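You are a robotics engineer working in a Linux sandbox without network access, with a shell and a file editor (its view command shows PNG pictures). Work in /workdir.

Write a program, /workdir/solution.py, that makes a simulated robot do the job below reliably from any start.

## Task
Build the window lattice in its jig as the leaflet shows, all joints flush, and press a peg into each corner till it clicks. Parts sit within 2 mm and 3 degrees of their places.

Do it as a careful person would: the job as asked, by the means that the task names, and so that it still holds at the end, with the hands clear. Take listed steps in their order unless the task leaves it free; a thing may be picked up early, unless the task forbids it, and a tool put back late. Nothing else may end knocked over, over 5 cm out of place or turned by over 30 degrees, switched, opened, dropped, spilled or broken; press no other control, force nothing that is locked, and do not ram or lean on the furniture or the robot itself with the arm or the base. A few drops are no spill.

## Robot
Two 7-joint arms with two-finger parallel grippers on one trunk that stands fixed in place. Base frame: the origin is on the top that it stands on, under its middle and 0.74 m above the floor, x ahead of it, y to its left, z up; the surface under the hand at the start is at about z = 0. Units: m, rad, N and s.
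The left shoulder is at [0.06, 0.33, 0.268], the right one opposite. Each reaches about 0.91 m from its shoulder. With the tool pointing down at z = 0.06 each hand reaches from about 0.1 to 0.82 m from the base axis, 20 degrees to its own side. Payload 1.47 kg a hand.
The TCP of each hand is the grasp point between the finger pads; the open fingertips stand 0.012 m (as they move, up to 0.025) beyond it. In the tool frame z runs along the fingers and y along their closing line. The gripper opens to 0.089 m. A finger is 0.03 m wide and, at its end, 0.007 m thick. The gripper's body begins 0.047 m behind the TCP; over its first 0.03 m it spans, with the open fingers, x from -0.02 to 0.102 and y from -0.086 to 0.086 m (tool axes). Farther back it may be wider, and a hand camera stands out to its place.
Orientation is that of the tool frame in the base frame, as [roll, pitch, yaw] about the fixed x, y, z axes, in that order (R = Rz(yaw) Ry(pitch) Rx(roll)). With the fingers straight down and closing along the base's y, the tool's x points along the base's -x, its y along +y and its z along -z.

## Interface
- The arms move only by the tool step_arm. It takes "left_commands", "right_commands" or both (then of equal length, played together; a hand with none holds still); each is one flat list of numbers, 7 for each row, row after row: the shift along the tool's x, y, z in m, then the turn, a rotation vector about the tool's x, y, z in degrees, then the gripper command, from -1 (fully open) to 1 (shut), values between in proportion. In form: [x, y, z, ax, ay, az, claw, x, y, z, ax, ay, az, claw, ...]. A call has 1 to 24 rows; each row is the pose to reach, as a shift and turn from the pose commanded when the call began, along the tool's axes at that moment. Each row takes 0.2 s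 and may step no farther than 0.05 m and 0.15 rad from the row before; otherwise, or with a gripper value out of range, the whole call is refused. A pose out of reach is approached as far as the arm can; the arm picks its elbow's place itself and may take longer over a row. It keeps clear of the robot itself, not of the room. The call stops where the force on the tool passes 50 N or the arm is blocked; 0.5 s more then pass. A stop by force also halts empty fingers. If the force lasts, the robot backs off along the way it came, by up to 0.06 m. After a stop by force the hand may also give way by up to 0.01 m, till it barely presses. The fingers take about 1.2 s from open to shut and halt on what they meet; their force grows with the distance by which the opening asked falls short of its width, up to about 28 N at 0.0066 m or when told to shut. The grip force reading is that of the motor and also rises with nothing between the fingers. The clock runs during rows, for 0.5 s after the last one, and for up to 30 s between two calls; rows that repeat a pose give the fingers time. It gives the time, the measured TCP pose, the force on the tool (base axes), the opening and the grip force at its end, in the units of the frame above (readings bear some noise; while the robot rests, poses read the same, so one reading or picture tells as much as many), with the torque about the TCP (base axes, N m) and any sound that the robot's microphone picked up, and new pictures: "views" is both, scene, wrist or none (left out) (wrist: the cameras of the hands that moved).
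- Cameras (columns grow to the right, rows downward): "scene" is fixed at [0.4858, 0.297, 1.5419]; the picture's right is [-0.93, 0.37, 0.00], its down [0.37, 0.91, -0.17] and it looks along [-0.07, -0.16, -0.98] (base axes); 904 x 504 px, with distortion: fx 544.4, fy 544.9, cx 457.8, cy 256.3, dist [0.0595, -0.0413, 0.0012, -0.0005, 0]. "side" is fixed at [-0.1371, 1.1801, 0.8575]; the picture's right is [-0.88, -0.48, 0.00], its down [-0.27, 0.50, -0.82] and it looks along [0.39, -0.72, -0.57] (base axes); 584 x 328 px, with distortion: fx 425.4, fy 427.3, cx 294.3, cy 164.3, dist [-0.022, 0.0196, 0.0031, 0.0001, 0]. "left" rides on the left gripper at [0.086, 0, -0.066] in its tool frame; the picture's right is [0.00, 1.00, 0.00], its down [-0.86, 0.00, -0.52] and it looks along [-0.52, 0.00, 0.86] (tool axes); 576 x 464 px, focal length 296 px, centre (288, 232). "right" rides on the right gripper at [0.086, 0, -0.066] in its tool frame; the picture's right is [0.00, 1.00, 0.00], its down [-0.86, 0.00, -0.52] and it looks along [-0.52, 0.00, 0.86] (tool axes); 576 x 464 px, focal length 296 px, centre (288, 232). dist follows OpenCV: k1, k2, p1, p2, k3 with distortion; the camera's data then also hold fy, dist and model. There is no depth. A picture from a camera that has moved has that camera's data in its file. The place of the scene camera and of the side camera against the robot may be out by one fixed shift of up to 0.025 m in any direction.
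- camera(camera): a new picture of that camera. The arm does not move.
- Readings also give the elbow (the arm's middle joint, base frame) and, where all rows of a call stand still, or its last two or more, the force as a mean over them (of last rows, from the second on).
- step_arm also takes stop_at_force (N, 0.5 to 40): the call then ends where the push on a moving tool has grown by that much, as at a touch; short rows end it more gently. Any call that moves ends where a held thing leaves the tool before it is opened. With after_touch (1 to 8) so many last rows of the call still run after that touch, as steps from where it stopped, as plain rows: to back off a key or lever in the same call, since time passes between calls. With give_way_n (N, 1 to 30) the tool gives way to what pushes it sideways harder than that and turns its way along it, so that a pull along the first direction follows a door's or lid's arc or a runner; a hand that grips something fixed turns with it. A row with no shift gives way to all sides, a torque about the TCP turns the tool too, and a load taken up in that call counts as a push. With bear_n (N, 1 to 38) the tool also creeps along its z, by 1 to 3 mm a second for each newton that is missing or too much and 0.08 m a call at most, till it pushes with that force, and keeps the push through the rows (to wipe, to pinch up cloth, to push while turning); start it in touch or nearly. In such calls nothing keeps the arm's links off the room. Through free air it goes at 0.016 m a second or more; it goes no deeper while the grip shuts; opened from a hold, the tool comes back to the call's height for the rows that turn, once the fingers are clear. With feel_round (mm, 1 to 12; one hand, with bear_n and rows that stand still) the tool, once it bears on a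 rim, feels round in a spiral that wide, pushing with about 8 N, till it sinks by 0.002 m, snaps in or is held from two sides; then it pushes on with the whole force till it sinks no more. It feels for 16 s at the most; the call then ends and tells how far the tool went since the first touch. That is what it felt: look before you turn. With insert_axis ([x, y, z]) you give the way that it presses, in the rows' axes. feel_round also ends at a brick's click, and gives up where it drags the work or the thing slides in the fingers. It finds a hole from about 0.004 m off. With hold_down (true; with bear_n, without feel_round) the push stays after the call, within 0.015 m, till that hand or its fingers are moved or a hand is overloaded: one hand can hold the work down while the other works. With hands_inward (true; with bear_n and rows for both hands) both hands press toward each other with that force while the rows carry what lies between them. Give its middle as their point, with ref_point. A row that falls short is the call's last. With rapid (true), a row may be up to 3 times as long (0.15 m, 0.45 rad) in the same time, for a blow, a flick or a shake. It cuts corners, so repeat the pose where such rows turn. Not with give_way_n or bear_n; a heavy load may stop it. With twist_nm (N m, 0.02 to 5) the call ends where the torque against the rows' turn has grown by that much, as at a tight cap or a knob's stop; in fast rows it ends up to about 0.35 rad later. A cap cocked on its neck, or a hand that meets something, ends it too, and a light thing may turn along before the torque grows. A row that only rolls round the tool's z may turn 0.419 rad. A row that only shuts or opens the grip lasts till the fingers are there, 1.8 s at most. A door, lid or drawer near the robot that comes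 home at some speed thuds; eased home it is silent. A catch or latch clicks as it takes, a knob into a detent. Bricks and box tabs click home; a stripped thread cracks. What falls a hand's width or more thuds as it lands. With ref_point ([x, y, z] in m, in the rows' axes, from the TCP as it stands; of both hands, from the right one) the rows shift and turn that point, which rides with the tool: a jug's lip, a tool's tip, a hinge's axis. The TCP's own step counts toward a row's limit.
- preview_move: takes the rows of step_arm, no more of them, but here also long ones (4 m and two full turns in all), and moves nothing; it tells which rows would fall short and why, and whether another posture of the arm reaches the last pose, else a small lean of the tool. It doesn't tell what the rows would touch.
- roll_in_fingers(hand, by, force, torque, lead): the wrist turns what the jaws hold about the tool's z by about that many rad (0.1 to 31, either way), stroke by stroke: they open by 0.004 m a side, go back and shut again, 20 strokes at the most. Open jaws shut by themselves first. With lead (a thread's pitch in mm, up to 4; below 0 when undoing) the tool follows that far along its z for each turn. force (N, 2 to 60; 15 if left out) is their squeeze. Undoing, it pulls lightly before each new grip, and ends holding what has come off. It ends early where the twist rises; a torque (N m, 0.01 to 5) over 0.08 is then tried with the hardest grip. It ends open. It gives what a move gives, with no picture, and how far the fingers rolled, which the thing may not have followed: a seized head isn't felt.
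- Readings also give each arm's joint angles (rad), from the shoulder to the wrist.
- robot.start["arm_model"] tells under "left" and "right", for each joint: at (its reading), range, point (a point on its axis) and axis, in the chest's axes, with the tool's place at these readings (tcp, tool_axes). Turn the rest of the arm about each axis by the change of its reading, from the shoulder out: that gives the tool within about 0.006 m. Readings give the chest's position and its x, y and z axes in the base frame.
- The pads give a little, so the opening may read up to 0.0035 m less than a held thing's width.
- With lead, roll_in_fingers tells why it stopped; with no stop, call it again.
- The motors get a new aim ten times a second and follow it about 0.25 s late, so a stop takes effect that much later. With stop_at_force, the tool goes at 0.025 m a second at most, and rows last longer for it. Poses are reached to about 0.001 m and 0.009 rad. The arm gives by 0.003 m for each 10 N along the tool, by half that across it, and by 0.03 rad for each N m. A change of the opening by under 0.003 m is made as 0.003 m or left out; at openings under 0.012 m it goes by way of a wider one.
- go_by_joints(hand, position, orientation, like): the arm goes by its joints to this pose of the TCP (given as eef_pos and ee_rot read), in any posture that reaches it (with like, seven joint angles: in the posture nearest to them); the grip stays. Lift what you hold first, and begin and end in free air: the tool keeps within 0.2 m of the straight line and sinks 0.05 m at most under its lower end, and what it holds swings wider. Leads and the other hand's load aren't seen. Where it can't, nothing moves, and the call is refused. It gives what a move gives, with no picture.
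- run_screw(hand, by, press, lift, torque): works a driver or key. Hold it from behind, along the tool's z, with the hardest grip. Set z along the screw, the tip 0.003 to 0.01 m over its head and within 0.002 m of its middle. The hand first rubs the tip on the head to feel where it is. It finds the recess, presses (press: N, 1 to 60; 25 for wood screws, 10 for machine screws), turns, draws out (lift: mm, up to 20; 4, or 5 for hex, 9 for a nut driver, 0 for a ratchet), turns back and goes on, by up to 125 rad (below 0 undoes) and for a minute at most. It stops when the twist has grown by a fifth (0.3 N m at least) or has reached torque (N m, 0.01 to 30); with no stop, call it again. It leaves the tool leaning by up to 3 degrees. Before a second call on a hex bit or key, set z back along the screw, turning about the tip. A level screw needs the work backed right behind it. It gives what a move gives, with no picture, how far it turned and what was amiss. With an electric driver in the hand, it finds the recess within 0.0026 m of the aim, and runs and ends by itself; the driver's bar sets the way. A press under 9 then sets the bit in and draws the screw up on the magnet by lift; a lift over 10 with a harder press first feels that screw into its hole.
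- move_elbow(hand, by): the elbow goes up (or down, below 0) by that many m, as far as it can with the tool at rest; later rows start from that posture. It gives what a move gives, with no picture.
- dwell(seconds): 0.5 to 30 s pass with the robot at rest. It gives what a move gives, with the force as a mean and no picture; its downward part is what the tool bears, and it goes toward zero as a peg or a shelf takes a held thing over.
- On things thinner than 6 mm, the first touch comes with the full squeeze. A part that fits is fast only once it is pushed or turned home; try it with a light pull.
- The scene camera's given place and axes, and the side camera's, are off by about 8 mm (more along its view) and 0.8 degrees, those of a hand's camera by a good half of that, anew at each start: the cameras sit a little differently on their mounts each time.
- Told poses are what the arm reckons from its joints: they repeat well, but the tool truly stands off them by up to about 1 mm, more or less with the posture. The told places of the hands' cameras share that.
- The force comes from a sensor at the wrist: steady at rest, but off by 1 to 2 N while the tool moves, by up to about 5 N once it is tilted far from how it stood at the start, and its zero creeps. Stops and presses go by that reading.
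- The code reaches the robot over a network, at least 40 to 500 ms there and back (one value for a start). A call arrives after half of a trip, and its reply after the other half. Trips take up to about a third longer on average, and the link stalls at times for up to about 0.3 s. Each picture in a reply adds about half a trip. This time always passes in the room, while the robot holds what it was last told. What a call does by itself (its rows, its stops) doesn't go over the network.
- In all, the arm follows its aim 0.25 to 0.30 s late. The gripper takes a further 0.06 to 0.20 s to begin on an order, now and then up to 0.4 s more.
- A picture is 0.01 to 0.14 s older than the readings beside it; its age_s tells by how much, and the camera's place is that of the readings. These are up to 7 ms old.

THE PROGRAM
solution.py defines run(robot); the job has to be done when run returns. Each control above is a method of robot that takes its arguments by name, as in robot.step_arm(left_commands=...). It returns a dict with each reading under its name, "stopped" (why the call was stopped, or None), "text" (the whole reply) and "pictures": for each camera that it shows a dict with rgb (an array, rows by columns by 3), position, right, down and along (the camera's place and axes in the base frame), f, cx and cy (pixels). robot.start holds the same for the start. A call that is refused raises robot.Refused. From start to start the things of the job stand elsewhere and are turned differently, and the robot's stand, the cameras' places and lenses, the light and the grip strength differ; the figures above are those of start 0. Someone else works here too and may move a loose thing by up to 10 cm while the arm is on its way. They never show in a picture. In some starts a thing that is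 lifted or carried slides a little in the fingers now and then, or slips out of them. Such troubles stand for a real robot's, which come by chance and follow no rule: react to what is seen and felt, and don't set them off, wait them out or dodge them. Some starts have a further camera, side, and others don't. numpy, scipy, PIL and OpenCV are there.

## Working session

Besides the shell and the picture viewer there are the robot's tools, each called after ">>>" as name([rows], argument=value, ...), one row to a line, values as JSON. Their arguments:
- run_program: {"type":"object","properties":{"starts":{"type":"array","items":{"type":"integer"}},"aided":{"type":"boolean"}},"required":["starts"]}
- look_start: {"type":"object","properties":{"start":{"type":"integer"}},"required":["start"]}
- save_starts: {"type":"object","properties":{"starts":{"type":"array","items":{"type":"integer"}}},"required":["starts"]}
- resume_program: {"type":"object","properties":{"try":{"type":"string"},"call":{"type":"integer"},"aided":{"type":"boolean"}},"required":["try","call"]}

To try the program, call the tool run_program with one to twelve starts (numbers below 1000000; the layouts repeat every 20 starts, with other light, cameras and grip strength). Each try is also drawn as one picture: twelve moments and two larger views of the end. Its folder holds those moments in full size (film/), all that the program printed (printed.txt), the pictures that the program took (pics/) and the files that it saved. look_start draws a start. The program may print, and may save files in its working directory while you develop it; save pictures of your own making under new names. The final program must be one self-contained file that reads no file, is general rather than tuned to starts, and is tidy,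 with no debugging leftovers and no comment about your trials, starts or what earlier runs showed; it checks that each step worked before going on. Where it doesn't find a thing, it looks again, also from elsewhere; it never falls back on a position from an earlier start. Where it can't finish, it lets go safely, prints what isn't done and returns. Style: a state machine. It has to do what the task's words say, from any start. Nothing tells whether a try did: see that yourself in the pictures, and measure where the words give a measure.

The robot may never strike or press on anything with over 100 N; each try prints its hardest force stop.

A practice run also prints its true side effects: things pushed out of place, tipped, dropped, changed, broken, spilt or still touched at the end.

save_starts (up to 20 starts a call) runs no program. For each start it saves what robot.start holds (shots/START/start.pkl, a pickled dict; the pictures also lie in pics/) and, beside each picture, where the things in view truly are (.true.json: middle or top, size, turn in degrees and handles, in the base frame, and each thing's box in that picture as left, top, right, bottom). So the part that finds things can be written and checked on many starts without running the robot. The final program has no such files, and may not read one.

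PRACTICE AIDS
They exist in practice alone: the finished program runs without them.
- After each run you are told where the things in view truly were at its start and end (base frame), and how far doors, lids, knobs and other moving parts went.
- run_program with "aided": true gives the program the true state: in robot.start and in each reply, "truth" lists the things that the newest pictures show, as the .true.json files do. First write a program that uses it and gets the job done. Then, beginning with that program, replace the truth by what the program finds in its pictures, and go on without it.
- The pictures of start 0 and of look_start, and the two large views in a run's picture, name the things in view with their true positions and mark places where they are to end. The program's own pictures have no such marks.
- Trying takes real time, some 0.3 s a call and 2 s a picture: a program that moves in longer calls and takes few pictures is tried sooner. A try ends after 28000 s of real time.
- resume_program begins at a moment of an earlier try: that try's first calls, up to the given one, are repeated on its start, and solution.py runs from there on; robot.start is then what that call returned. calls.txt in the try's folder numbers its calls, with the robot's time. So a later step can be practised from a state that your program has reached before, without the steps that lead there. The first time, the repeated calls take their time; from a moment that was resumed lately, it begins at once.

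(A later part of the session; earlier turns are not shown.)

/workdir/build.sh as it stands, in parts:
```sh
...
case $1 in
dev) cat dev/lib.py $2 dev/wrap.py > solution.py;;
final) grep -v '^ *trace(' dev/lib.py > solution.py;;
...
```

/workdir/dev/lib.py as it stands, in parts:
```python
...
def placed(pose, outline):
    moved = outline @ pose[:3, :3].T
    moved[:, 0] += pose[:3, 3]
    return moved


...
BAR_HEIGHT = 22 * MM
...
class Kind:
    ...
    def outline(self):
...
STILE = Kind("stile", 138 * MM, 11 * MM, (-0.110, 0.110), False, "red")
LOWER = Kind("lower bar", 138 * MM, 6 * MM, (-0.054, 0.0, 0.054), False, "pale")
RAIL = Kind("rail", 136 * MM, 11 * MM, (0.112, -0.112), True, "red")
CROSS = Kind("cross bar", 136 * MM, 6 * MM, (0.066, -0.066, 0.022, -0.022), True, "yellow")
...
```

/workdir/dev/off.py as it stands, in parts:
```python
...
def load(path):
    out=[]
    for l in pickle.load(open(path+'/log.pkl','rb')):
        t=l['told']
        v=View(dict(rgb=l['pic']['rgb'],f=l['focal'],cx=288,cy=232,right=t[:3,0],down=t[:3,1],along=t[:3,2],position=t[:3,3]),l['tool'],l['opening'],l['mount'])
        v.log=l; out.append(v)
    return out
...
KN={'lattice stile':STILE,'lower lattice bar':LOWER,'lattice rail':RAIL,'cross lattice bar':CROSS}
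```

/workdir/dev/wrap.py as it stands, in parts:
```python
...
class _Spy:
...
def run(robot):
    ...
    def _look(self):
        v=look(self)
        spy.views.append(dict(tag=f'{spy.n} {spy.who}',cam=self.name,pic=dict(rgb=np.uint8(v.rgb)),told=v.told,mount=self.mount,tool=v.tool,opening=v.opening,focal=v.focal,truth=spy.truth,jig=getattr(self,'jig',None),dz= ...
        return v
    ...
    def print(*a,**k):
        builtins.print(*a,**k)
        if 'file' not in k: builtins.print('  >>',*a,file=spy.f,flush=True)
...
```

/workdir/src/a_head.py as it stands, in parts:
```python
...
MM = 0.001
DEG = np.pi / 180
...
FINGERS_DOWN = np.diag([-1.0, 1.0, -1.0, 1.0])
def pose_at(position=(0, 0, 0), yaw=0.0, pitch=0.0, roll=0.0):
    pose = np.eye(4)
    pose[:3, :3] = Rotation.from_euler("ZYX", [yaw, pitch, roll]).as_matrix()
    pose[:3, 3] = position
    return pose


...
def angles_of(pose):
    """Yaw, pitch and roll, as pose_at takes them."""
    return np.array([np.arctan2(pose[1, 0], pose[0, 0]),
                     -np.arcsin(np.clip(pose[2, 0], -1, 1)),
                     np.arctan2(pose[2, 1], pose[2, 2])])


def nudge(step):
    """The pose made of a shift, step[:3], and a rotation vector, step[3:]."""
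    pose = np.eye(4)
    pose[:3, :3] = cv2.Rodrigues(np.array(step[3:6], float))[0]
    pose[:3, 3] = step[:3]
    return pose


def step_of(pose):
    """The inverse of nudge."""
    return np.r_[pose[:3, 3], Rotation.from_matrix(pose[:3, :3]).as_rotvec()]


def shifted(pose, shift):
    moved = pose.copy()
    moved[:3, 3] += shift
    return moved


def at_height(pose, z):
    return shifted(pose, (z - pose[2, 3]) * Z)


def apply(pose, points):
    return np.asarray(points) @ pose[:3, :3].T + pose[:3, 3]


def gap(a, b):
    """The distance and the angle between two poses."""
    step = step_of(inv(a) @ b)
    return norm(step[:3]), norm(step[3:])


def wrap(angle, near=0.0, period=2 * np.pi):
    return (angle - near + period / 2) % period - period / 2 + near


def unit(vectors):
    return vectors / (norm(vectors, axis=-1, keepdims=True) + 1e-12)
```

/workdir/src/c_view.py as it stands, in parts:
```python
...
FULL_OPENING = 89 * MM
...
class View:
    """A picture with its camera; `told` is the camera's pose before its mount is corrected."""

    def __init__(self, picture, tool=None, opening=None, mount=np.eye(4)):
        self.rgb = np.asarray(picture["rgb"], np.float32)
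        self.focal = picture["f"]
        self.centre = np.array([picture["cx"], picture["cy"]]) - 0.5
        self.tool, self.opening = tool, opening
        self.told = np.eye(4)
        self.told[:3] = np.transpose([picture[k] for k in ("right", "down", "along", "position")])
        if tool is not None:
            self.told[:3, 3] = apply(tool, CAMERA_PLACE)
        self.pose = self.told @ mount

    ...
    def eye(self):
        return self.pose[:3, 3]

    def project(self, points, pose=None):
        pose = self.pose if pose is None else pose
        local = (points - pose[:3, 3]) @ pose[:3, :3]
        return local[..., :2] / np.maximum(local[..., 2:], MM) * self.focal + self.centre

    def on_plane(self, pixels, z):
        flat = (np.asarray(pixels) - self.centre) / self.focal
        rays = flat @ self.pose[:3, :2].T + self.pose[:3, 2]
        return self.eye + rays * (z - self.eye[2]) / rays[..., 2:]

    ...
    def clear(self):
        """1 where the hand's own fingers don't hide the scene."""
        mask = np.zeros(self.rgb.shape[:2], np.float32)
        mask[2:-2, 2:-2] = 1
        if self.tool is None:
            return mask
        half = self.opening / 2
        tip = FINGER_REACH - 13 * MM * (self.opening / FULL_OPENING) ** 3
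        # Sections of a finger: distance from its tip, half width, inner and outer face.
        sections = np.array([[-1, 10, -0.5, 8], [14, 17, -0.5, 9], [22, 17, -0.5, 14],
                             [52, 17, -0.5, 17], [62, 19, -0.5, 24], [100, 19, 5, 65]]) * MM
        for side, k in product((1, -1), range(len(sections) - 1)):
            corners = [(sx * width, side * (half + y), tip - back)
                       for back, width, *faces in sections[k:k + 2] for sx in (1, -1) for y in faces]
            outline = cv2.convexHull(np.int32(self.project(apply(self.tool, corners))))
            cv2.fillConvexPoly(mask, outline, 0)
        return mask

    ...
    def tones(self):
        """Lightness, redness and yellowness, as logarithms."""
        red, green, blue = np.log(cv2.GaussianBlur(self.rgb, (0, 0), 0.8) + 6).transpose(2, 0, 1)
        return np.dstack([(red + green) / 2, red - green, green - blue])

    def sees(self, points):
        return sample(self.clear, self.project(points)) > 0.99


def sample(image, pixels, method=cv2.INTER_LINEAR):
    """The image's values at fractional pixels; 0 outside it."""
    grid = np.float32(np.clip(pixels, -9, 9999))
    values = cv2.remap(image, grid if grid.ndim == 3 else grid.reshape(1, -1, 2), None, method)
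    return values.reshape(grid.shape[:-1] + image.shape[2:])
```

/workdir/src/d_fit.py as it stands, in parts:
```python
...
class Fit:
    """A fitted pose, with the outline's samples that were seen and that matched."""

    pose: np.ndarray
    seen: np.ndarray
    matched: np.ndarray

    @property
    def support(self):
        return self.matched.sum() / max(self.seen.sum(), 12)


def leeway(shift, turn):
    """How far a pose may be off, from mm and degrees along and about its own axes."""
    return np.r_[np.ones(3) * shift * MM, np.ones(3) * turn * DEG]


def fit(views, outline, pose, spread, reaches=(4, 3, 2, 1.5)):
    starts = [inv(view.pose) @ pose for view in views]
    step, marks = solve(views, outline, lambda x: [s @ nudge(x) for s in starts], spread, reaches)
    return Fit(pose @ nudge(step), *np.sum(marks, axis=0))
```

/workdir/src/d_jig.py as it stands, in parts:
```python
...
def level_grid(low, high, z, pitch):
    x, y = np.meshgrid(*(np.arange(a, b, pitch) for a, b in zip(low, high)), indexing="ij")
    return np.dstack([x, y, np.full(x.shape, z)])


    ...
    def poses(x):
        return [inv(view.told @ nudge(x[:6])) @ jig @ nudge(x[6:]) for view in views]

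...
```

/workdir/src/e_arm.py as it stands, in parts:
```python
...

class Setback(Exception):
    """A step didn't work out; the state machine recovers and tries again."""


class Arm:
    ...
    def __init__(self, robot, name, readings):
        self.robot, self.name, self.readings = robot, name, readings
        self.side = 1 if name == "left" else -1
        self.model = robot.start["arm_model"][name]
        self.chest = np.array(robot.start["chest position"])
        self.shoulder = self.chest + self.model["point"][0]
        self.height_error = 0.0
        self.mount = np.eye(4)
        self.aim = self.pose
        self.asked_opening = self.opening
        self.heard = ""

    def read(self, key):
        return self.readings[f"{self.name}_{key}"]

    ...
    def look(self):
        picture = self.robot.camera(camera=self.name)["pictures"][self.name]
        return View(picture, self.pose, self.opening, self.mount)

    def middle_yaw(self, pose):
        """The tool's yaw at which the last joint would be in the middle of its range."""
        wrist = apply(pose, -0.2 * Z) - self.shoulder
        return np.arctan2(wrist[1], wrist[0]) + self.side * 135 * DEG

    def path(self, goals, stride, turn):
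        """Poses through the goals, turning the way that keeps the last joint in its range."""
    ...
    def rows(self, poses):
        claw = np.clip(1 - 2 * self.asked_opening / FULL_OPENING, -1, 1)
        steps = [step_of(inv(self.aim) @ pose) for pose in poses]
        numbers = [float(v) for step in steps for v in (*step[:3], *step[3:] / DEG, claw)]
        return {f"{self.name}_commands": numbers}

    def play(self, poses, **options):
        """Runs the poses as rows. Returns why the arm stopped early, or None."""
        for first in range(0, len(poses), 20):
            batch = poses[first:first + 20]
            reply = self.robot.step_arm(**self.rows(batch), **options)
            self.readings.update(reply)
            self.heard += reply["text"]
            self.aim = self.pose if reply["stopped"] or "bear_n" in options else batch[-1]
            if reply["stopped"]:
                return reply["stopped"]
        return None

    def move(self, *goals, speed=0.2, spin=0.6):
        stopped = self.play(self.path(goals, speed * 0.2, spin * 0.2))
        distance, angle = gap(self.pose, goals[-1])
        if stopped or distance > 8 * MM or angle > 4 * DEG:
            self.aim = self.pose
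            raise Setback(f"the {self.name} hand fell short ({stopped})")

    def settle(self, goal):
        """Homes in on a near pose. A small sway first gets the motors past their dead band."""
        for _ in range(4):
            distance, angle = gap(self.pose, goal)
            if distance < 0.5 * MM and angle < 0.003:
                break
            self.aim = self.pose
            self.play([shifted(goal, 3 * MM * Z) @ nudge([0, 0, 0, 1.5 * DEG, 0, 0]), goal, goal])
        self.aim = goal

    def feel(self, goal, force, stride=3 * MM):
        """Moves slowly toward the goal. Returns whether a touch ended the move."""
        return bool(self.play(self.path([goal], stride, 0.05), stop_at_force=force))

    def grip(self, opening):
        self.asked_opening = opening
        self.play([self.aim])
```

View /workdir/m.png

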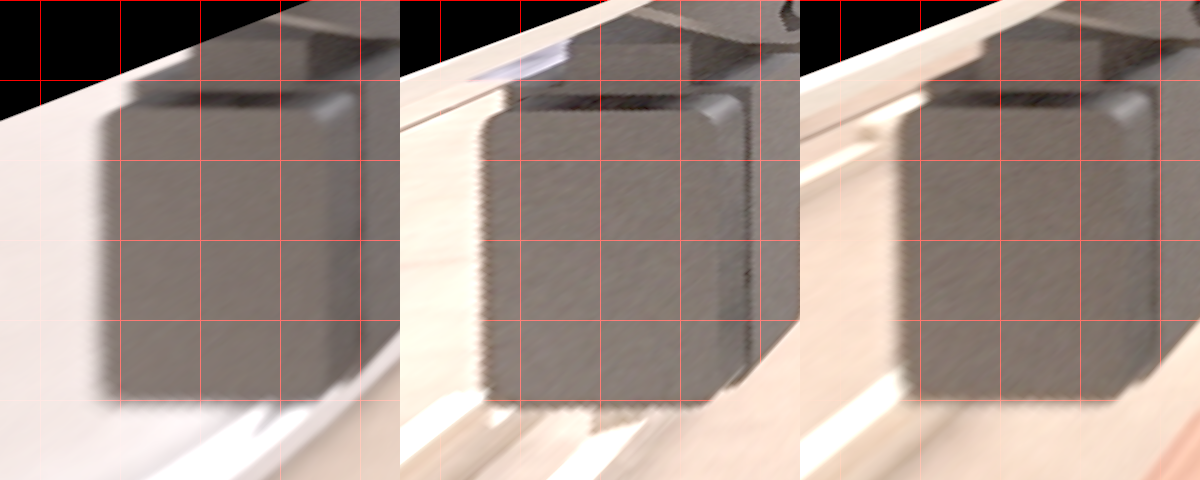

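```bash
cd /workdir; python3 - <<'E'
import re
p='src/c_view.py'; s=open(p).read()
a=s.index('        # Sections of a finger'); b=s.index('        return mask\n\n    @cached_property\n    def tones')
s=s[:a]+'''        # Sections of a finger: distance from its tip, its inner face and its outer face.
        sections = np.array([[-1, -0.5, 8], [19, -0.5, 8], [20, -0.5, 14], [40, -0.5, 15],
                             [50, 0, 22], [100, 5, 72]]) * MM
        solids = [[(x, side * (half + y), tip - back)
                   for back, *faces in sections[k:k + 2] for x in (-0.017, 0.017) for y in faces]
                  for side, k in product((1, -1), range(len(sections) - 1))]
        body = list(product((-0.03, 0.03), (-0.06, 0.06), (-0.052, -0.08)))
        for corners in solids + [body]:
            cv2.fillConvexPoly(mask, cv2.convexHull(np.int32(self.project(apply(self.tool, corners)))), 0)
'''+s[b:]
s=s.replace("body = list(product((-0.03, 0.03), (-0.06, 0.06), (-0.052, -0.08)))","body = list(product((-0.02, 0.02), (-0.06, 0.06), (-0.045, -0.08)))")
s=s.replace("13 * MM * (self.opening / FULL_OPENING) ** 3","13 * MM * (self.opening / FULL_OPENING) ** 3")
open(p,'w').write(s)
p='src/e_arm.py'; s=open(p).read()
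a=s.index('    def play(')
s=s[:a]+'''    def play(self, poses, **options):
        """Runs the poses as rows. Returns why the arm stopped early, or None."""
        for first in range(0, len(poses), 20):
            batch = poses[first:first + 20]
            reply = self.robot.step_arm(**self.rows(batch), **options)
            self.readings.update(reply)
            self.heard += reply["text"]
            self.aim = self.pose if reply["stopped"] else batch[-1]
            if reply["stopped"]:
                return reply["stopped"]
        return None

    def trust_reading(self, share):
        """Draws the pose believed to be commanded toward the measured one."""
        self.aim = self.aim @ nudge(share * step_of(inv(self.aim) @ self.pose))

    def can_reach(self, *goals):
        if any(abs(wrap(yaw_of(goal) - self.middle_yaw(goal))) > 168 * DEG for goal in goals):
            return False
        reply = self.robot.preview_move(**self.rows(self.path(goals, 0.15, 0.6)[-24:]))
        return "fall short" not in reply["text"]

    def move(self, *goals, speed=0.2, spin=0.6):
        stopped = self.play(self.path(goals, speed * 0.2, spin * 0.2))
        distance, angle = gap(self.pose, goals[-1])
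        if stopped or distance > 10 * MM or angle > 4 * DEG:
            self.trust_reading(1)
            raise Setback(f"the {self.name} hand didn't get there ({stopped})")
        self.trust_reading(0.3)

    def route(self, goal):
        """The way to the goal over the top of everything on the table."""
        high = [at_height(pose, max(pose[2, 3], TRAVEL_HEIGHT)) for pose in (self.aim, goal)]
        return [*high, goal]

    def travel(self, *choices):
        """Goes to the first of the poses that is in reach, and returns it."""
        for goal in choices:
            if self.can_reach(*self.route(goal)):
                self.move(*self.route(goal))
                return goal
        raise Setback(f"out of the {self.name} hand's reach")

    def settle(self, goal):
        """Homes in on a near pose. A small sway first gets the motors past their dead band."""
        for attempt in range(5):
            distance, angle = gap(self.pose, goal)
            if distance < (0.5 + 0.1 * attempt) * MM and angle < 0.0025 + 0.0005 * attempt:
                return
            self.trust_reading(0.5 if attempt else 0)
            sway = shifted(goal, 1.5 * MM * Z) @ pose_at(roll=(-1) ** attempt * 0.7 * DEG)
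            self.play(self.path([sway], 0.01, 0.05) + [sway, sway, goal, goal])

    def feel(self, shift, force, **options):
        """Shifts the tool slowly. Returns whether a touch of that force ended the move."""
        start = self.aim
        stopped = self.play(self.path([shifted(start, shift)], 4 * MM, 0.05), stop_at_force=force, **options)
        if stopped:
            self.aim = shifted(start, unit(shift) * (unit(shift) @ (self.pose - start)[:3, 3]))
        return bool(stopped)

    def grip(self, opening):
        self.asked_opening = opening
        self.play([self.aim])

'''
s=s.replace('''

class Setback''','''
TRAVEL_HEIGHT = 0.18


class Setback''')
s=s.replace("        self.mount = np.eye(4)\n","        self.mount = np.eye(4)\n        self.jig = None\n        self.table_tone = np.zeros(3)\n")
s=s.replace("return View(picture, self.pose, self.opening, self.mount)","return View(picture, self.pose, self.opening, self.mount, self.table_tone)")
open(p,'w').write(s)
p='src/c_view.py'; s=open(p).read()
s=s.replace("mount=np.eye(4)):","mount=np.eye(4), table_tone=0):").replace("self.tool, self.opening = tool, opening","self.tool, self.opening, self.table_tone = tool, opening, table_tone")
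s=s.replace('as logarithms."""','as logarithms and relative to the table\'s."""').replace("green - blue])","green - blue]) - np.float32(self.table_tone)")
open(p,'w').write(s)
p='src/a_head.py'; s=open(p).read()
s=s.replace('''def nudge(''','''def yaw_of(tool):
    return angles_of(tool @ FINGERS_DOWN)[0]


def nudge(''')
open(p,'w').write(s)
p='dev/wrap.py'; s=open(p).read(); s=s.replace("dz=self.height_error","dz=self.height_error,tone=self.table_tone"); open(p,'w').write(s)
p='dev/off.py'; s=open(p).read(); s=s.replace("l['mount'])","l['mount'],l.get('tone',0))"); open(p,'w').write(s)
E
cat > src/d_parts.py <<'E'

# ----------------------------------------------------------------- finding the bars

# For each wood: weights of the tones that make it stand out, and its tones.
WOODS = {"red": ((1.4, 4.0, 0.0), (0.08, 0.23, 0.10)),
         "pale": ((1.8, -1.5, -1.5), (0.48, -0.08, -0.03)),
         "yellow": ((1.2, -1.0, 3.0), (0.33, 0.06, 0.24))}
FLAT = leeway((4, 4, 0.5), (0.2, 0.2, 2))


def table_tone(view):
    grid = level_grid(view.eye[:2] - 0.2, view.eye[:2] + 0.2, 0, 5 * MM)
    return view.table_tone + np.median(sample(view.tones, view.project(grid))[view.sees(grid)], axis=0)


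def stripes(view, kind, top, half_width):
    """Middles and yaws of bar-long stripes of the kind's wood at that height, best first."""
    pitch, radius = 2 * MM, min(0.45, 0.1 + view.eye[2])
    middle = (view.eye + view.on_plane(view.centre, top))[:2] / 2
    grid = level_grid(middle - radius, middle + radius, top, pitch)
    wood = sample(view.tones @ np.float32(WOODS[kind.colour][0]), view.project(grid))
    wood[~view.sees(grid)] = np.nan
    size, length = len(grid), int(2 * kind.half_length / pitch) | 1
    flank = round((half_width + 3 * MM) / pitch)
    peaks = []
    for angle in np.arange(0, 180, 2.0):
        turn = cv2.getRotationMatrix2D((size / 2, size / 2), angle, 1)
        flat = cv2.warpAffine(wood, turn, (size, size), flags=cv2.WARP_INVERSE_MAP | cv2.INTER_LINEAR,
                              borderValue=np.nan)
        inner = np.minimum(np.roll(flat, flank - 3, 1), np.roll(flat, 3 - flank, 1))
        ridge = np.nan_to_num(inner - np.maximum(np.roll(flat, flank, 1), np.roll(flat, -flank, 1)))
        score = cv2.blur(np.clip(2 * ridge, 0, 1), (1, length), borderType=cv2.BORDER_CONSTANT)
        tops = (score > 0.25) & (score == cv2.dilate(score, np.ones((length, 7), np.uint8)))
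        for row, column in zip(*np.nonzero(tops)):
            place = middle - radius + pitch * (turn @ [column, row, 1])[::-1]
            peaks.append((score[row, column], place, angle * DEG))
    found = []
    for _, place, yaw in sorted(peaks, key=lambda peak: -peak[0]):
        pose = pose_at((*place, top), wrap(yaw, 0, np.pi))
        if not any(same_bar(pose, other) for other in found):
            found.append(pose)
    return found[:12]


def same_bar(a, b):
    along, across, _ = abs((inv(b) @ a)[:3, 3])
    return along < 0.15 and across < 10 * MM and abs(a[:3, 0] @ b[:3, 0]) > np.cos(12 * DEG)


def wood_of(view, kind, pose):
    """Which wood the top of a bar at that pose shows; None for the bare table."""
    points = placed(pose, kind.outline)
    points = points[:, 0] + 4 * MM * points[:, 2]
    points = points[view.sees(points)]
    if len(points) < 10:
        return None
    tone = np.median(sample(view.tones, view.project(points)), axis=0)
    tones = {None: (0, 0, 0), **{name: wood[1] for name, wood in WOODS.items()}}
    return min(tones, key=lambda name: norm((tone - tones[name]) * (0.15, 1, 1)))


def fit_bar(views, kind, pose, spread=FLAT, slides=(0, -5, 5, -10, 10)):
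    """The best fit of a bar, from several starting points along its length (in mm)."""
    across = abs(kind.outline[:, 1, 0]) < 0.9
    best, best_mark = None, -1
    for slide in slides:
        result = fit(views, kind.outline, pose @ pose_at(slide * MM * X), spread)
        mark = min(result.support, result.share(across))
        if mark > best_mark:
            best, best_mark = result, mark
        if mark > 0.8:
            break
    return best.pose, best_mark


def find_bars(view, kind, top=BAR_HEIGHT):
    """Poses of the upright bars of a kind whose tops are at that height."""
    found = []
    for stripe in stripes(view, kind, top, kind.half_width):
        pose, mark = fit_bar([view], kind, shifted(stripe, -BAR_HEIGHT / 2 * Z))
        trace(kind.name, pose[:3, 3] / MM, angles_of(pose) / DEG, round(mark, 2), wood_of(view, kind, pose))
        if mark > 0.5 and wood_of(view, kind, pose) == kind.colour:
            if not any(same_bar(pose, other) for other in found):
                found.append(pose)
    return found

E
python3 - <<'E'
p='/workdir/src/d_fit.py'; s=open(p).read()
s=s.replace('''    @property
    def support(self):
        return self.matched.sum() / max(self.seen.sum(), 12)
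''','''    def share(self, which):
        return self.matched[which].sum() / max(self.seen[which].sum(), 5)

    @property
    def support(self):
        return self.matched.sum() / max(self.seen.sum(), 12)
''')
open(p,'w').write(s)
E
cat > dev/t3.py <<'E'
from off import *
for d in sorted(glob.glob('data/*')):
    V=load(d)
    for h,sv,fine,kinds in(('left',8,[6,7],(STILE,LOWER)),('right',0,[14,15],(RAIL,CROSS))):
        tone=table_tone(V[sv])
        for v in V:
            if v.log['cam']==h: v.table_tone=tone; v.__dict__.pop('tones',0); v.log['tone']=tone
        for k,fi in zip(kinds,fine):
            T=[np.array(t['centre']) for t in V[0].log['truth']+V[sv].log['truth'] if KN.get(t['name']) is k]
            for i in(sv,fi):
                if i>=len(V): continue
                tr=[];lib.trace=lambda *a:tr.append(a)
                t=time.time(); F=find_bars(V[i],k)
                print(d[-2:],k.name[:5],i,len(F),[(round(min(norm(a[1][:2]*1e-3-c[:2]) for c in T)*1e3),float(a[3]),str(a[4])[0]) for a in tr if a[3]>.3],round(time.time()-t,1),end=' | ' if i==sv else '\n')
    pickle.dump([v.log for v in V],open(d+'/log.pkl','wb'))
E
python3 dev/t3.py | tr -d "',"
```

```text
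40 stile 8 2 [(0 0.76 r) (2 0.8 r)] 0.6 | 40 stile 6 1 [(1 0.67 r)] 0.2
40 lower 8 3 [(1 0.88 p) (1 0.9 p) (0 0.95 p) (106 0.38 N)] 0.5 | 40 lower 7 3 [(1 0.52 p) (1 0.68 p) (0 0.71 p)] 0.3
40 rail 0 2 [(0 1.0 r) (1 1.0 r) (610 0.52 N)] 0.5 | 40 rail 14 2 [(0 1.0 r) (0 1.0 r) (52 0.33 y)] 0.2
40 cross 0 4 [(1 1.0 y) (1 1.0 y) (2 1.0 y) (1 1.0 y)] 0.4 | 40 cross 15 1 [(0 1.0 y)] 0.2
41 stile 8 2 [(3 0.73 r) (3 0.76 r)] 0.4 | 41 stile 6 2 [(2 0.52 r) (2 0.65 r)] 0.2
41 lower 8 3 [(3 0.9 p) (3 0.95 p) (4 0.81 p) (109 0.31 N)] 0.5 | 41 lower 7 0 [] 0.2
41 rail 0 1 [(1 1.0 r) (23 0.38 r) (313 0.45 N)] 0.5 | 41 rail 14 2 [(1 0.99 r) (1 1.0 r) (109 0.4 y)] 0.3
41 cross 0 4 [(1 1.0 y) (1 1.0 y) (1 1.0 y) (1 1.0 y)] 0.4 | 41 cross 15 1 [(1 1.0 y)] 0.2
44 stile 8 1 [(1 0.8 r)] 0.5 | 44 stile 6 2 [(1 0.54 r) (0 0.64 r)] 0.2
44 lower 8 3 [(0 0.9 p) (1 0.88 p) (1 0.9 p)] 0.5 | 44 lower 7 3 [(1 0.52 p) (1 0.64 p) (1 0.69 p) (115 0.33 N)] 0.3
44 rail 0 2 [(1 1.0 r) (1 1.0 r) (38 0.38 y)] 0.5 | 44 rail 14 2 [(0 1.0 r) (1 1.0 r)] 0.4
44 cross 0 4 [(1 1.0 y) (0 1.0 y) (0 1.0 y) (1 1.0 y)] 0.4 | 44 cross 15 1 [(1 1.0 y)] 0.2
48 stile 8 1 [(3 0.71 r) (493 0.33 N) (91 0.33 r)] 0.5 | 48 stile 6 2 [(1 0.65 r) (0 0.71 r)] 0.2
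48 lower 8 3 [(3 1.0 p) (2 0.93 p) (2 0.95 p) (291 0.33 N)] 0.5 | 48 lower 7 1 [(1 0.74 p)] 0.2
48 rail 0 2 [(1 1.0 r) (606 0.52 r) (86 0.45 y) (608 0.52 N) (222 0.43 y)] 0.5 | 48 rail 14 2 [(1 1.0 r) (1 0.81 r)] 0.3
48 cross 0 4 [(0 1.0 y) (1 1.0 y) (1 1.0 y) (1 1.0 y) (135 0.5 y) (104 0.32 N)] 0.5 | 48 cross 15 2 [(1 1.0 y) (1 1.0 y)] 0.2
50 stile 8 2 [(2 0.75 r) (2 0.81 r)] 0.4 | 50 stile 6 2 [(1 0.63 r) (1 0.61 r) (46 0.32 N)] 0.2
50 lower 8 3 [(1 0.98 p) (1 0.98 p) (1 0.9 p) (154 0.38 N)] 0.5 | 50 lower 7 3 [(1 0.64 p) (0 0.71 p) (1 0.67 p) (151 0.38 p) (135 0.33 p)] 0.4
50 rail 0 2 [(1 1.0 r) (615 0.52 r) (613 0.52 N) (49 0.5 y) (523 0.47 p)] 0.6 | 50 rail 14 2 [(1 1.0 r) (0 1.0 r)] 0.2
50 cross 0 4 [(0 1.0 y) (1 1.0 y) (0 1.0 y) (0 1.0 y)] 0.4 | 50 cross 15 2 [(0 1.0 y) (0 1.0 y)] 0.2
52 stile 8 2 [(1 0.71 r) (1 0.7 r) (523 0.32 N)] 0.5 | 52 stile 6 2 [(0 0.6 r) (1 0.65 r)] 0.2
52 lower 8 3 [(2 0.88 p) (1 0.9 p) (1 1.0 p)] 0.5 | 52 lower 7 1 [(1 0.71 p)] 0.2
52 rail 0 2 [(1 1.0 r) (1 1.0 r) (519 0.48 N) (318 0.33 N)] 0.5 | 52 rail 14 2 [(0 1.0 r) (1 1.0 r) (96 0.5 y)] 0.2
52 cross 0 4 [(2 1.0 y) (1 1.0 y) (1 1.0 y) (1 1.0 y) (84 0.38 N) (184 0.33 N)] 0.5 | 52 cross 15 2 [(1 1.0 y) (1 1.0 y)] 0.2
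54 stile 8 2 [(1 0.73 r) (1 0.69 r)] 0.5 | 54 stile 6 2 [(1 0.62 r) (1 0.71 r)] 0.2
54 lower 8 3 [(0 0.98 p) (0 0.95 p) (1 0.98 p) (70 0.31 N)] 0.5 | 54 lower 7 1 [(1 0.74 p)] 0.2
54 rail 0 3 [(1 1.0 r) (0 0.99 r) (622 0.52 r) (476 0.35 N) (456 0.31 r)] 0.5 | 54 rail 14 2 [(0 1.0 r) (1 0.99 r)] 0.2
54 cross 0 4 [(1 1.0 y) (1 1.0 y) (1 1.0 y) (1 1.0 y)] 0.4 | 54 cross 15 3 [(0 1.0 y) (0 1.0 y) (0 1.0 y)] 0.2
```

```bash
cd /workdir; ls; cat build.sh; wc -l src/*.py dev/*.py
```

```text
build.sh
data
dev
m.png
m1.png
m2.png
m3.png
pics
runs
shots
solution.py
src
start0
summ.py
#!/bin/bash
# ./build.sh -> lib only; ./build.sh dev [extra.py] -> solution with wrapper; ./build.sh final
cd /workdir
cat src/*.py > dev/lib.py
case $1 in
dev) cat dev/lib.py $2 dev/wrap.py > solution.py;;
final) grep -v '^ *trace(' dev/lib.py > solution.py;;
esac
   89 src/a_head.py
  101 src/b_kit.py
   72 src/c_view.py
   89 src/d_fit.py
   61 src/d_jig.py
   86 src/d_parts.py
  136 src/e_arm.py
   37 dev/base.py
   19 dev/base2.py
   47 dev/e1.py
   30 dev/e2.py
   32 dev/e3.py
   23 dev/e4.py
   17 dev/geo0.py
   71 dev/geo1.py
   35 dev/geo2.py
  634 dev/lib.py
   13 dev/mont.py
   25 dev/off.py
   20 dev/t1.py
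   28 dev/t2.py
   15 dev/t3.py
   42 dev/wrap.py
 1722 total
```

```bash
cd /workdir; cat src/a_head.py src/b_kit.py src/c_view.py src/d_fit.py
```

```text
"""Builds the window lattice in its jig and pegs its corners.

The left hand lays the stiles and lower bars and sets the pegs, the right hand lays the
rails and cross bars. Everything is located with the hand cameras, by fitting the edges
of the kit's parts to the pictures. Lengths are in m, angles in rad, poses are 4 x 4.
"""
from dataclasses import dataclass
from enum import Enum, auto
from functools import cached_property
from itertools import product

import cv2
import numpy as np
from numpy.linalg import inv, norm
from scipy.optimize import least_squares
from scipy.spatial.transform import Rotation

MM = 0.001
DEG = np.pi / 180
X, Y, Z = np.eye(3)

# ---------------------------------------------------------------------------- poses

FINGERS_DOWN = np.diag([-1.0, 1.0, -1.0, 1.0])


def pose_at(position=(0, 0, 0), yaw=0.0, pitch=0.0, roll=0.0):
    pose = np.eye(4)
    pose[:3, :3] = Rotation.from_euler("ZYX", [yaw, pitch, roll]).as_matrix()
    pose[:3, 3] = position
    return pose


def tool_at(position, yaw=0.0, tilt=0.0, roll=0.0):
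    """A tool pose. At yaw 0 the camera is on the robot's side; a positive tilt raises it."""
    return pose_at(position, yaw, tilt, roll) @ FINGERS_DOWN


def angles_of(pose):
    """Yaw, pitch and roll, as pose_at takes them."""
    return np.array([np.arctan2(pose[1, 0], pose[0, 0]),
                     -np.arcsin(np.clip(pose[2, 0], -1, 1)),
                     np.arctan2(pose[2, 1], pose[2, 2])])


def yaw_of(tool):
    return angles_of(tool @ FINGERS_DOWN)[0]


def nudge(step):
    """The pose made of a shift, step[:3], and a rotation vector, step[3:]."""
    pose = np.eye(4)
    pose[:3, :3] = cv2.Rodrigues(np.array(step[3:6], float))[0]
    pose[:3, 3] = step[:3]
    return pose


def step_of(pose):
    """The inverse of nudge."""
    return np.r_[pose[:3, 3], Rotation.from_matrix(pose[:3, :3]).as_rotvec()]


def shifted(pose, shift):
    moved = pose.copy()
    moved[:3, 3] += shift
    return moved


def at_height(pose, z):
    return shifted(pose, (z - pose[2, 3]) * Z)


def apply(pose, points):
    return np.asarray(points) @ pose[:3, :3].T + pose[:3, 3]


def gap(a, b):
    """The distance and the angle between two poses."""
    step = step_of(inv(a) @ b)
    return norm(step[:3]), norm(step[3:])


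def wrap(angle, near=0.0, period=2 * np.pi):
    return (angle - near + period / 2) % period - period / 2 + near


def unit(vectors):
    return vectors / (norm(vectors, axis=-1, keepdims=True) + 1e-12)


# -------------------------------------------------------------------------- the kit
# An outline is an array of edge samples: point, direction, and the way into the face.


def edge(start, end, inward, spacing=5 * MM):
    start, end = np.array(start), np.array(end)
    count = max(3, round(norm(end - start) / spacing))
    return [(p, unit(end - start), inward) for p in np.linspace(start, end, count + 2)[1:-1]]


def rim(centre, radius, count=12):
    """The edge of a hole in a level face."""
    spokes = [np.array([np.cos(a), np.sin(a), 0]) for a in np.arange(count) * 2 * np.pi / count]
    return [(centre + radius * spoke, np.cross(Z, spoke), spoke) for spoke in spokes]


def placed(pose, outline):
    moved = outline @ pose[:3, :3].T
    moved[:, 0] += pose[:3, 3]
    return moved


def lands(half_length, slots):
    """The stretches between slots that are given as (middle, half width)."""
    cuts = [-half_length, *(c + s * w for c, w in sorted(slots) for s in (-1, 1)), half_length]
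    return list(zip(cuts[::2], cuts[1::2]))


BAR_HEIGHT = 22 * MM
CHAMFER = 1.6 * MM
PLAY = 0.25 * MM
HOLE_RADIUS = 4.15 * MM
PLATE_TOP, COMB_TOP = 12 * MM, 20 * MM
LATTICE_TOP = PLATE_TOP + BAR_HEIGHT
JIG_HALF = np.array([147, 141.4]) * MM


@dataclass(frozen=True)
class Kind:
    """A kind of bar. Its frame lies in its middle, with x along it and z up."""

    name: str
    half_length: float
    half_width: float
    seats: tuple
    upper: bool
    colour: str

    @property
    def half_size(self):
        return np.array([self.half_length, self.half_width, BAR_HEIGHT / 2])

    @property
    def notches(self):
        return [(c, k.half_width + PLAY) for k in KINDS if k.upper != self.upper for c in k.seats]

    def seat(self, offset):
        """The bar's pose in the jig's frame."""
        z = PLATE_TOP + BAR_HEIGHT / 2
        return pose_at((offset, 0, z), 90 * DEG) if self.upper else pose_at((0, offset, z))

    @cached_property
    def outline(self):
        length, width, top = self.half_size
        edges = []
        for start, end in lands(length, [] if self.upper else self.notches):
            for s, x in ((1, start), (-1, end)):
                z = top if abs(x) == length else top - CHAMFER
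                edges += edge((start, s * width, top), (end, s * width, top), -s * Y)
                edges += edge((x, -width, z), (x, width, z), s * X, 2 * MM if self.upper else 4 * MM)
        if self is RAIL:
            edges += [e for x in STILE.seats for e in rim((x, 0, top), HOLE_RADIUS)]
        return np.array(edges)


STILE = Kind("stile", 138 * MM, 11 * MM, (-0.110, 0.110), False, "red")
LOWER = Kind("lower bar", 138 * MM, 6 * MM, (-0.054, 0.0, 0.054), False, "pale")
RAIL = Kind("rail", 136 * MM, 11 * MM, (0.112, -0.112), True, "red")
CROSS = Kind("cross bar", 136 * MM, 6 * MM, (0.066, -0.066, 0.022, -0.022), True, "yellow")
KINDS = (STILE, LOWER, RAIL, CROSS)


def jig_outline():
    pockets = [(c, w - PLAY / 2) for c, w in RAIL.notches]
    back, front, z = STILE.half_length + PLAY, 127 * MM, COMB_TOP - CHAMFER
    edges = []
    for s in (1, -1):
        for start, end in lands(JIG_HALF[1], pockets):
            edges += edge((s * front, start, z), (s * front, end, z), s * X)
        for c, w in pockets:
            edges += edge((s * back, c - w, z), (s * back, c + w, z), s * X)
            for t in (1, -1):
                edges += edge((s * back, c + t * w, z), (s * front, c + t * w, z), t * Y)
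        y = s * JIG_HALF[1]
        edges += edge((-0.115, y, PLATE_TOP), (0.115, y, PLATE_TOP), -s * Y, 10 * MM)
    return np.array(edges)


JIG_OUTLINE = jig_outline()


# ------------------------------------------------------------------------- pictures

FINGER_REACH = 25 * MM
FULL_OPENING = 89 * MM
CAMERA_PLACE = np.array([0.086, 0.0, -0.066])


class View:
    """A picture with its camera; `told` is the camera's pose before its mount is corrected."""

    def __init__(self, picture, tool=None, opening=None, mount=np.eye(4), table_tone=0):
        self.rgb = np.asarray(picture["rgb"], np.float32)
        self.focal = picture["f"]
        self.centre = np.array([picture["cx"], picture["cy"]]) - 0.5
        self.tool, self.opening, self.table_tone = tool, opening, table_tone
        self.told = np.eye(4)
        self.told[:3] = np.transpose([picture[k] for k in ("right", "down", "along", "position")])
        if tool is not None:
            self.told[:3, 3] = apply(tool, CAMERA_PLACE)
        self.pose = self.told @ mount

    @property
    def eye(self):
        return self.pose[:3, 3]

    def project(self, points, pose=None):
        pose = self.pose if pose is None else pose
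        local = (points - pose[:3, 3]) @ pose[:3, :3]
        return local[..., :2] / np.maximum(local[..., 2:], MM) * self.focal + self.centre

    def on_plane(self, pixels, z):
        flat = (np.asarray(pixels) - self.centre) / self.focal
        rays = flat @ self.pose[:3, :2].T + self.pose[:3, 2]
        return self.eye + rays * (z - self.eye[2]) / rays[..., 2:]

    @cached_property
    def clear(self):
        """1 where the hand's own fingers don't hide the scene."""
        mask = np.zeros(self.rgb.shape[:2], np.float32)
        mask[2:-2, 2:-2] = 1
        if self.tool is None:
            return mask
        half = self.opening / 2
        tip = FINGER_REACH - 13 * MM * (self.opening / FULL_OPENING) ** 3
        # Sections of a finger: distance from its tip, its inner face and its outer face.
        sections = np.array([[-1, -0.5, 8], [19, -0.5, 8], [20, -0.5, 14], [40, -0.5, 15],
                             [50, 0, 22], [100, 5, 72]]) * MM
        solids = [[(x, side * (half + y), tip - back)
                   for back, *faces in sections[k:k + 2] for x in (-0.017, 0.017) for y in faces]
                  for side, k in product((1, -1), range(len(sections) - 1))]
        body = list(product((-0.02, 0.02), (-0.06, 0.06), (-0.045, -0.08)))
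        for corners in solids + [body]:
            cv2.fillConvexPoly(mask, cv2.convexHull(np.int32(self.project(apply(self.tool, corners)))), 0)
        return mask

    @cached_property
    def tones(self):
        """Lightness, redness and yellowness, as logarithms and relative to the table's."""
        red, green, blue = np.log(cv2.GaussianBlur(self.rgb, (0, 0), 0.8) + 6).transpose(2, 0, 1)
        return np.dstack([(red + green) / 2, red - green, green - blue]) - np.float32(self.table_tone)

    def sees(self, points):
        return sample(self.clear, self.project(points)) > 0.99


def sample(image, pixels, method=cv2.INTER_LINEAR):
    """The image's values at fractional pixels; 0 outside it."""
    grid = np.float32(np.clip(pixels, -9, 9999))
    values = cv2.remap(image, grid if grid.ndim == 3 else grid.reshape(1, -1, 2), None, method)
    return values.reshape(grid.shape[:-1] + image.shape[2:])


# --------------------------------------------------------------------- edge fitting


def find_edges(view, local, reach):
    """Looks across each sample of an outline, given in the camera's frame, for its edge.

    Returns the pixels found, the outward normals, and which samples were seen and found.
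    """
    points, along, inward = local.transpose(1, 0, 2)
    at, ahead, inside = (view.project(points + MM * d, np.eye(4)) for d in (0, along, inward))
    tangent = unit(ahead - at)
    normal = tangent[:, ::-1] * [1, -1]
    normal *= np.where(np.sum(normal * (inside - at), 1) > 0, -1, 1)[:, None]
    steps = np.arange(-reach - 1.5, reach + 1.6, 0.5)
    line = at[:, None] + steps[:, None] * normal[:, None]
    seen = (sample(view.clear, line).min(1) > 0.99) & (points[:, 2] > 0.02)
    colours = np.mean([sample(view.rgb, line + k * tangent[:, None], cv2.INTER_CUBIC)
                       for k in (-1, 0, 1)], axis=0)
    face = colours[:, :2].mean(1, keepdims=True)
    # Shade changes the lightness within a face, so a change of hue counts for more.
    change = colours - face
    change -= 0.5 * unit(face) * np.sum(change * unit(face), 2, keepdims=True)
    distance = norm(change, axis=2) / (norm(face, axis=2) + 60)
    slope = distance[:, 2:] - distance[:, :-2]
    peak = slope[:, 1:-1].argmax(1) + 1
    before, best, after = (slope[np.arange(len(at)), peak + k] for k in (-1, 0, 1))
    offset = steps[peak + 1] + 0.25 * (after - before) / np.maximum(2 * best - before - after, 1e-6)
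    found = seen & (best > 0.018) & (best >= np.maximum(before, after))
    return at + np.where(found, offset, 0)[:, None] * normal, normal, seen, found


def solve(views, outline, poses_in_views, spread, reaches):
    """Fits the parameters of poses_in_views, which start at 0 and are known to `spread`.

    `outline` is an array, or a function of the eye's place in the model's frame. Returns the
    parameters and, for each view, which samples were seen and which of them matched.
    """
    spread = np.asarray(spread, float)
    x = np.zeros(len(spread))

    def misses(x):
        return [np.sum((view.project(apply(pose, points), np.eye(4)) - pixels) * normal, 1)
                for view, pose, (points, pixels, normal, _, _)
                in zip(views, poses_in_views(x * spread), matches)]

    for reach in reaches:
        matches = []
        for view, pose in zip(views, poses_in_views(x * spread)):
            edges = outline(inv(pose)[:3, 3]) if callable(outline) else outline
            matches.append((edges[:, 0], *find_edges(view, placed(pose, edges), reach)))
        found = np.concatenate([m[4] for m in matches])
        miss = np.concatenate(misses(x))[found]
        slopes = np.transpose([(np.concatenate(misses(x + d))[found] - miss) / 0.01
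                               for d in 0.01 * np.eye(len(x))])
        step = np.zeros(len(x))
        for scale in np.geomspace(reach, max(0.4, reach / 6), 6):
            weighted = slopes.T / (1 + ((miss + slopes @ step) / scale) ** 2)
            step = -np.linalg.solve(weighted @ slopes + np.eye(len(x)), weighted @ miss + x)
        x += step
    return x * spread, [(m[3], m[4] & (abs(miss) < 1)) for m, miss in zip(matches, misses(x))]


@dataclass
class Fit:
    """A fitted pose, with the outline's samples that were seen and that matched."""

    pose: np.ndarray
    seen: np.ndarray
    matched: np.ndarray

    def share(self, which):
        return self.matched[which].sum() / max(self.seen[which].sum(), 5)

    @property
    def support(self):
        return self.matched.sum() / max(self.seen.sum(), 12)


def leeway(shift, turn):
    """How far a pose may be off, from mm and degrees along and about its own axes."""
    return np.r_[np.ones(3) * shift * MM, np.ones(3) * turn * DEG]


def fit(views, outline, pose, spread, reaches=(4, 3, 2, 1.5)):
    starts = [inv(view.pose) @ pose for view in views]
    step, marks = solve(views, outline, lambda x: [s @ nudge(x) for s in starts], spread, reaches)
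    return Fit(pose @ nudge(step), *np.sum(marks, axis=0))
```

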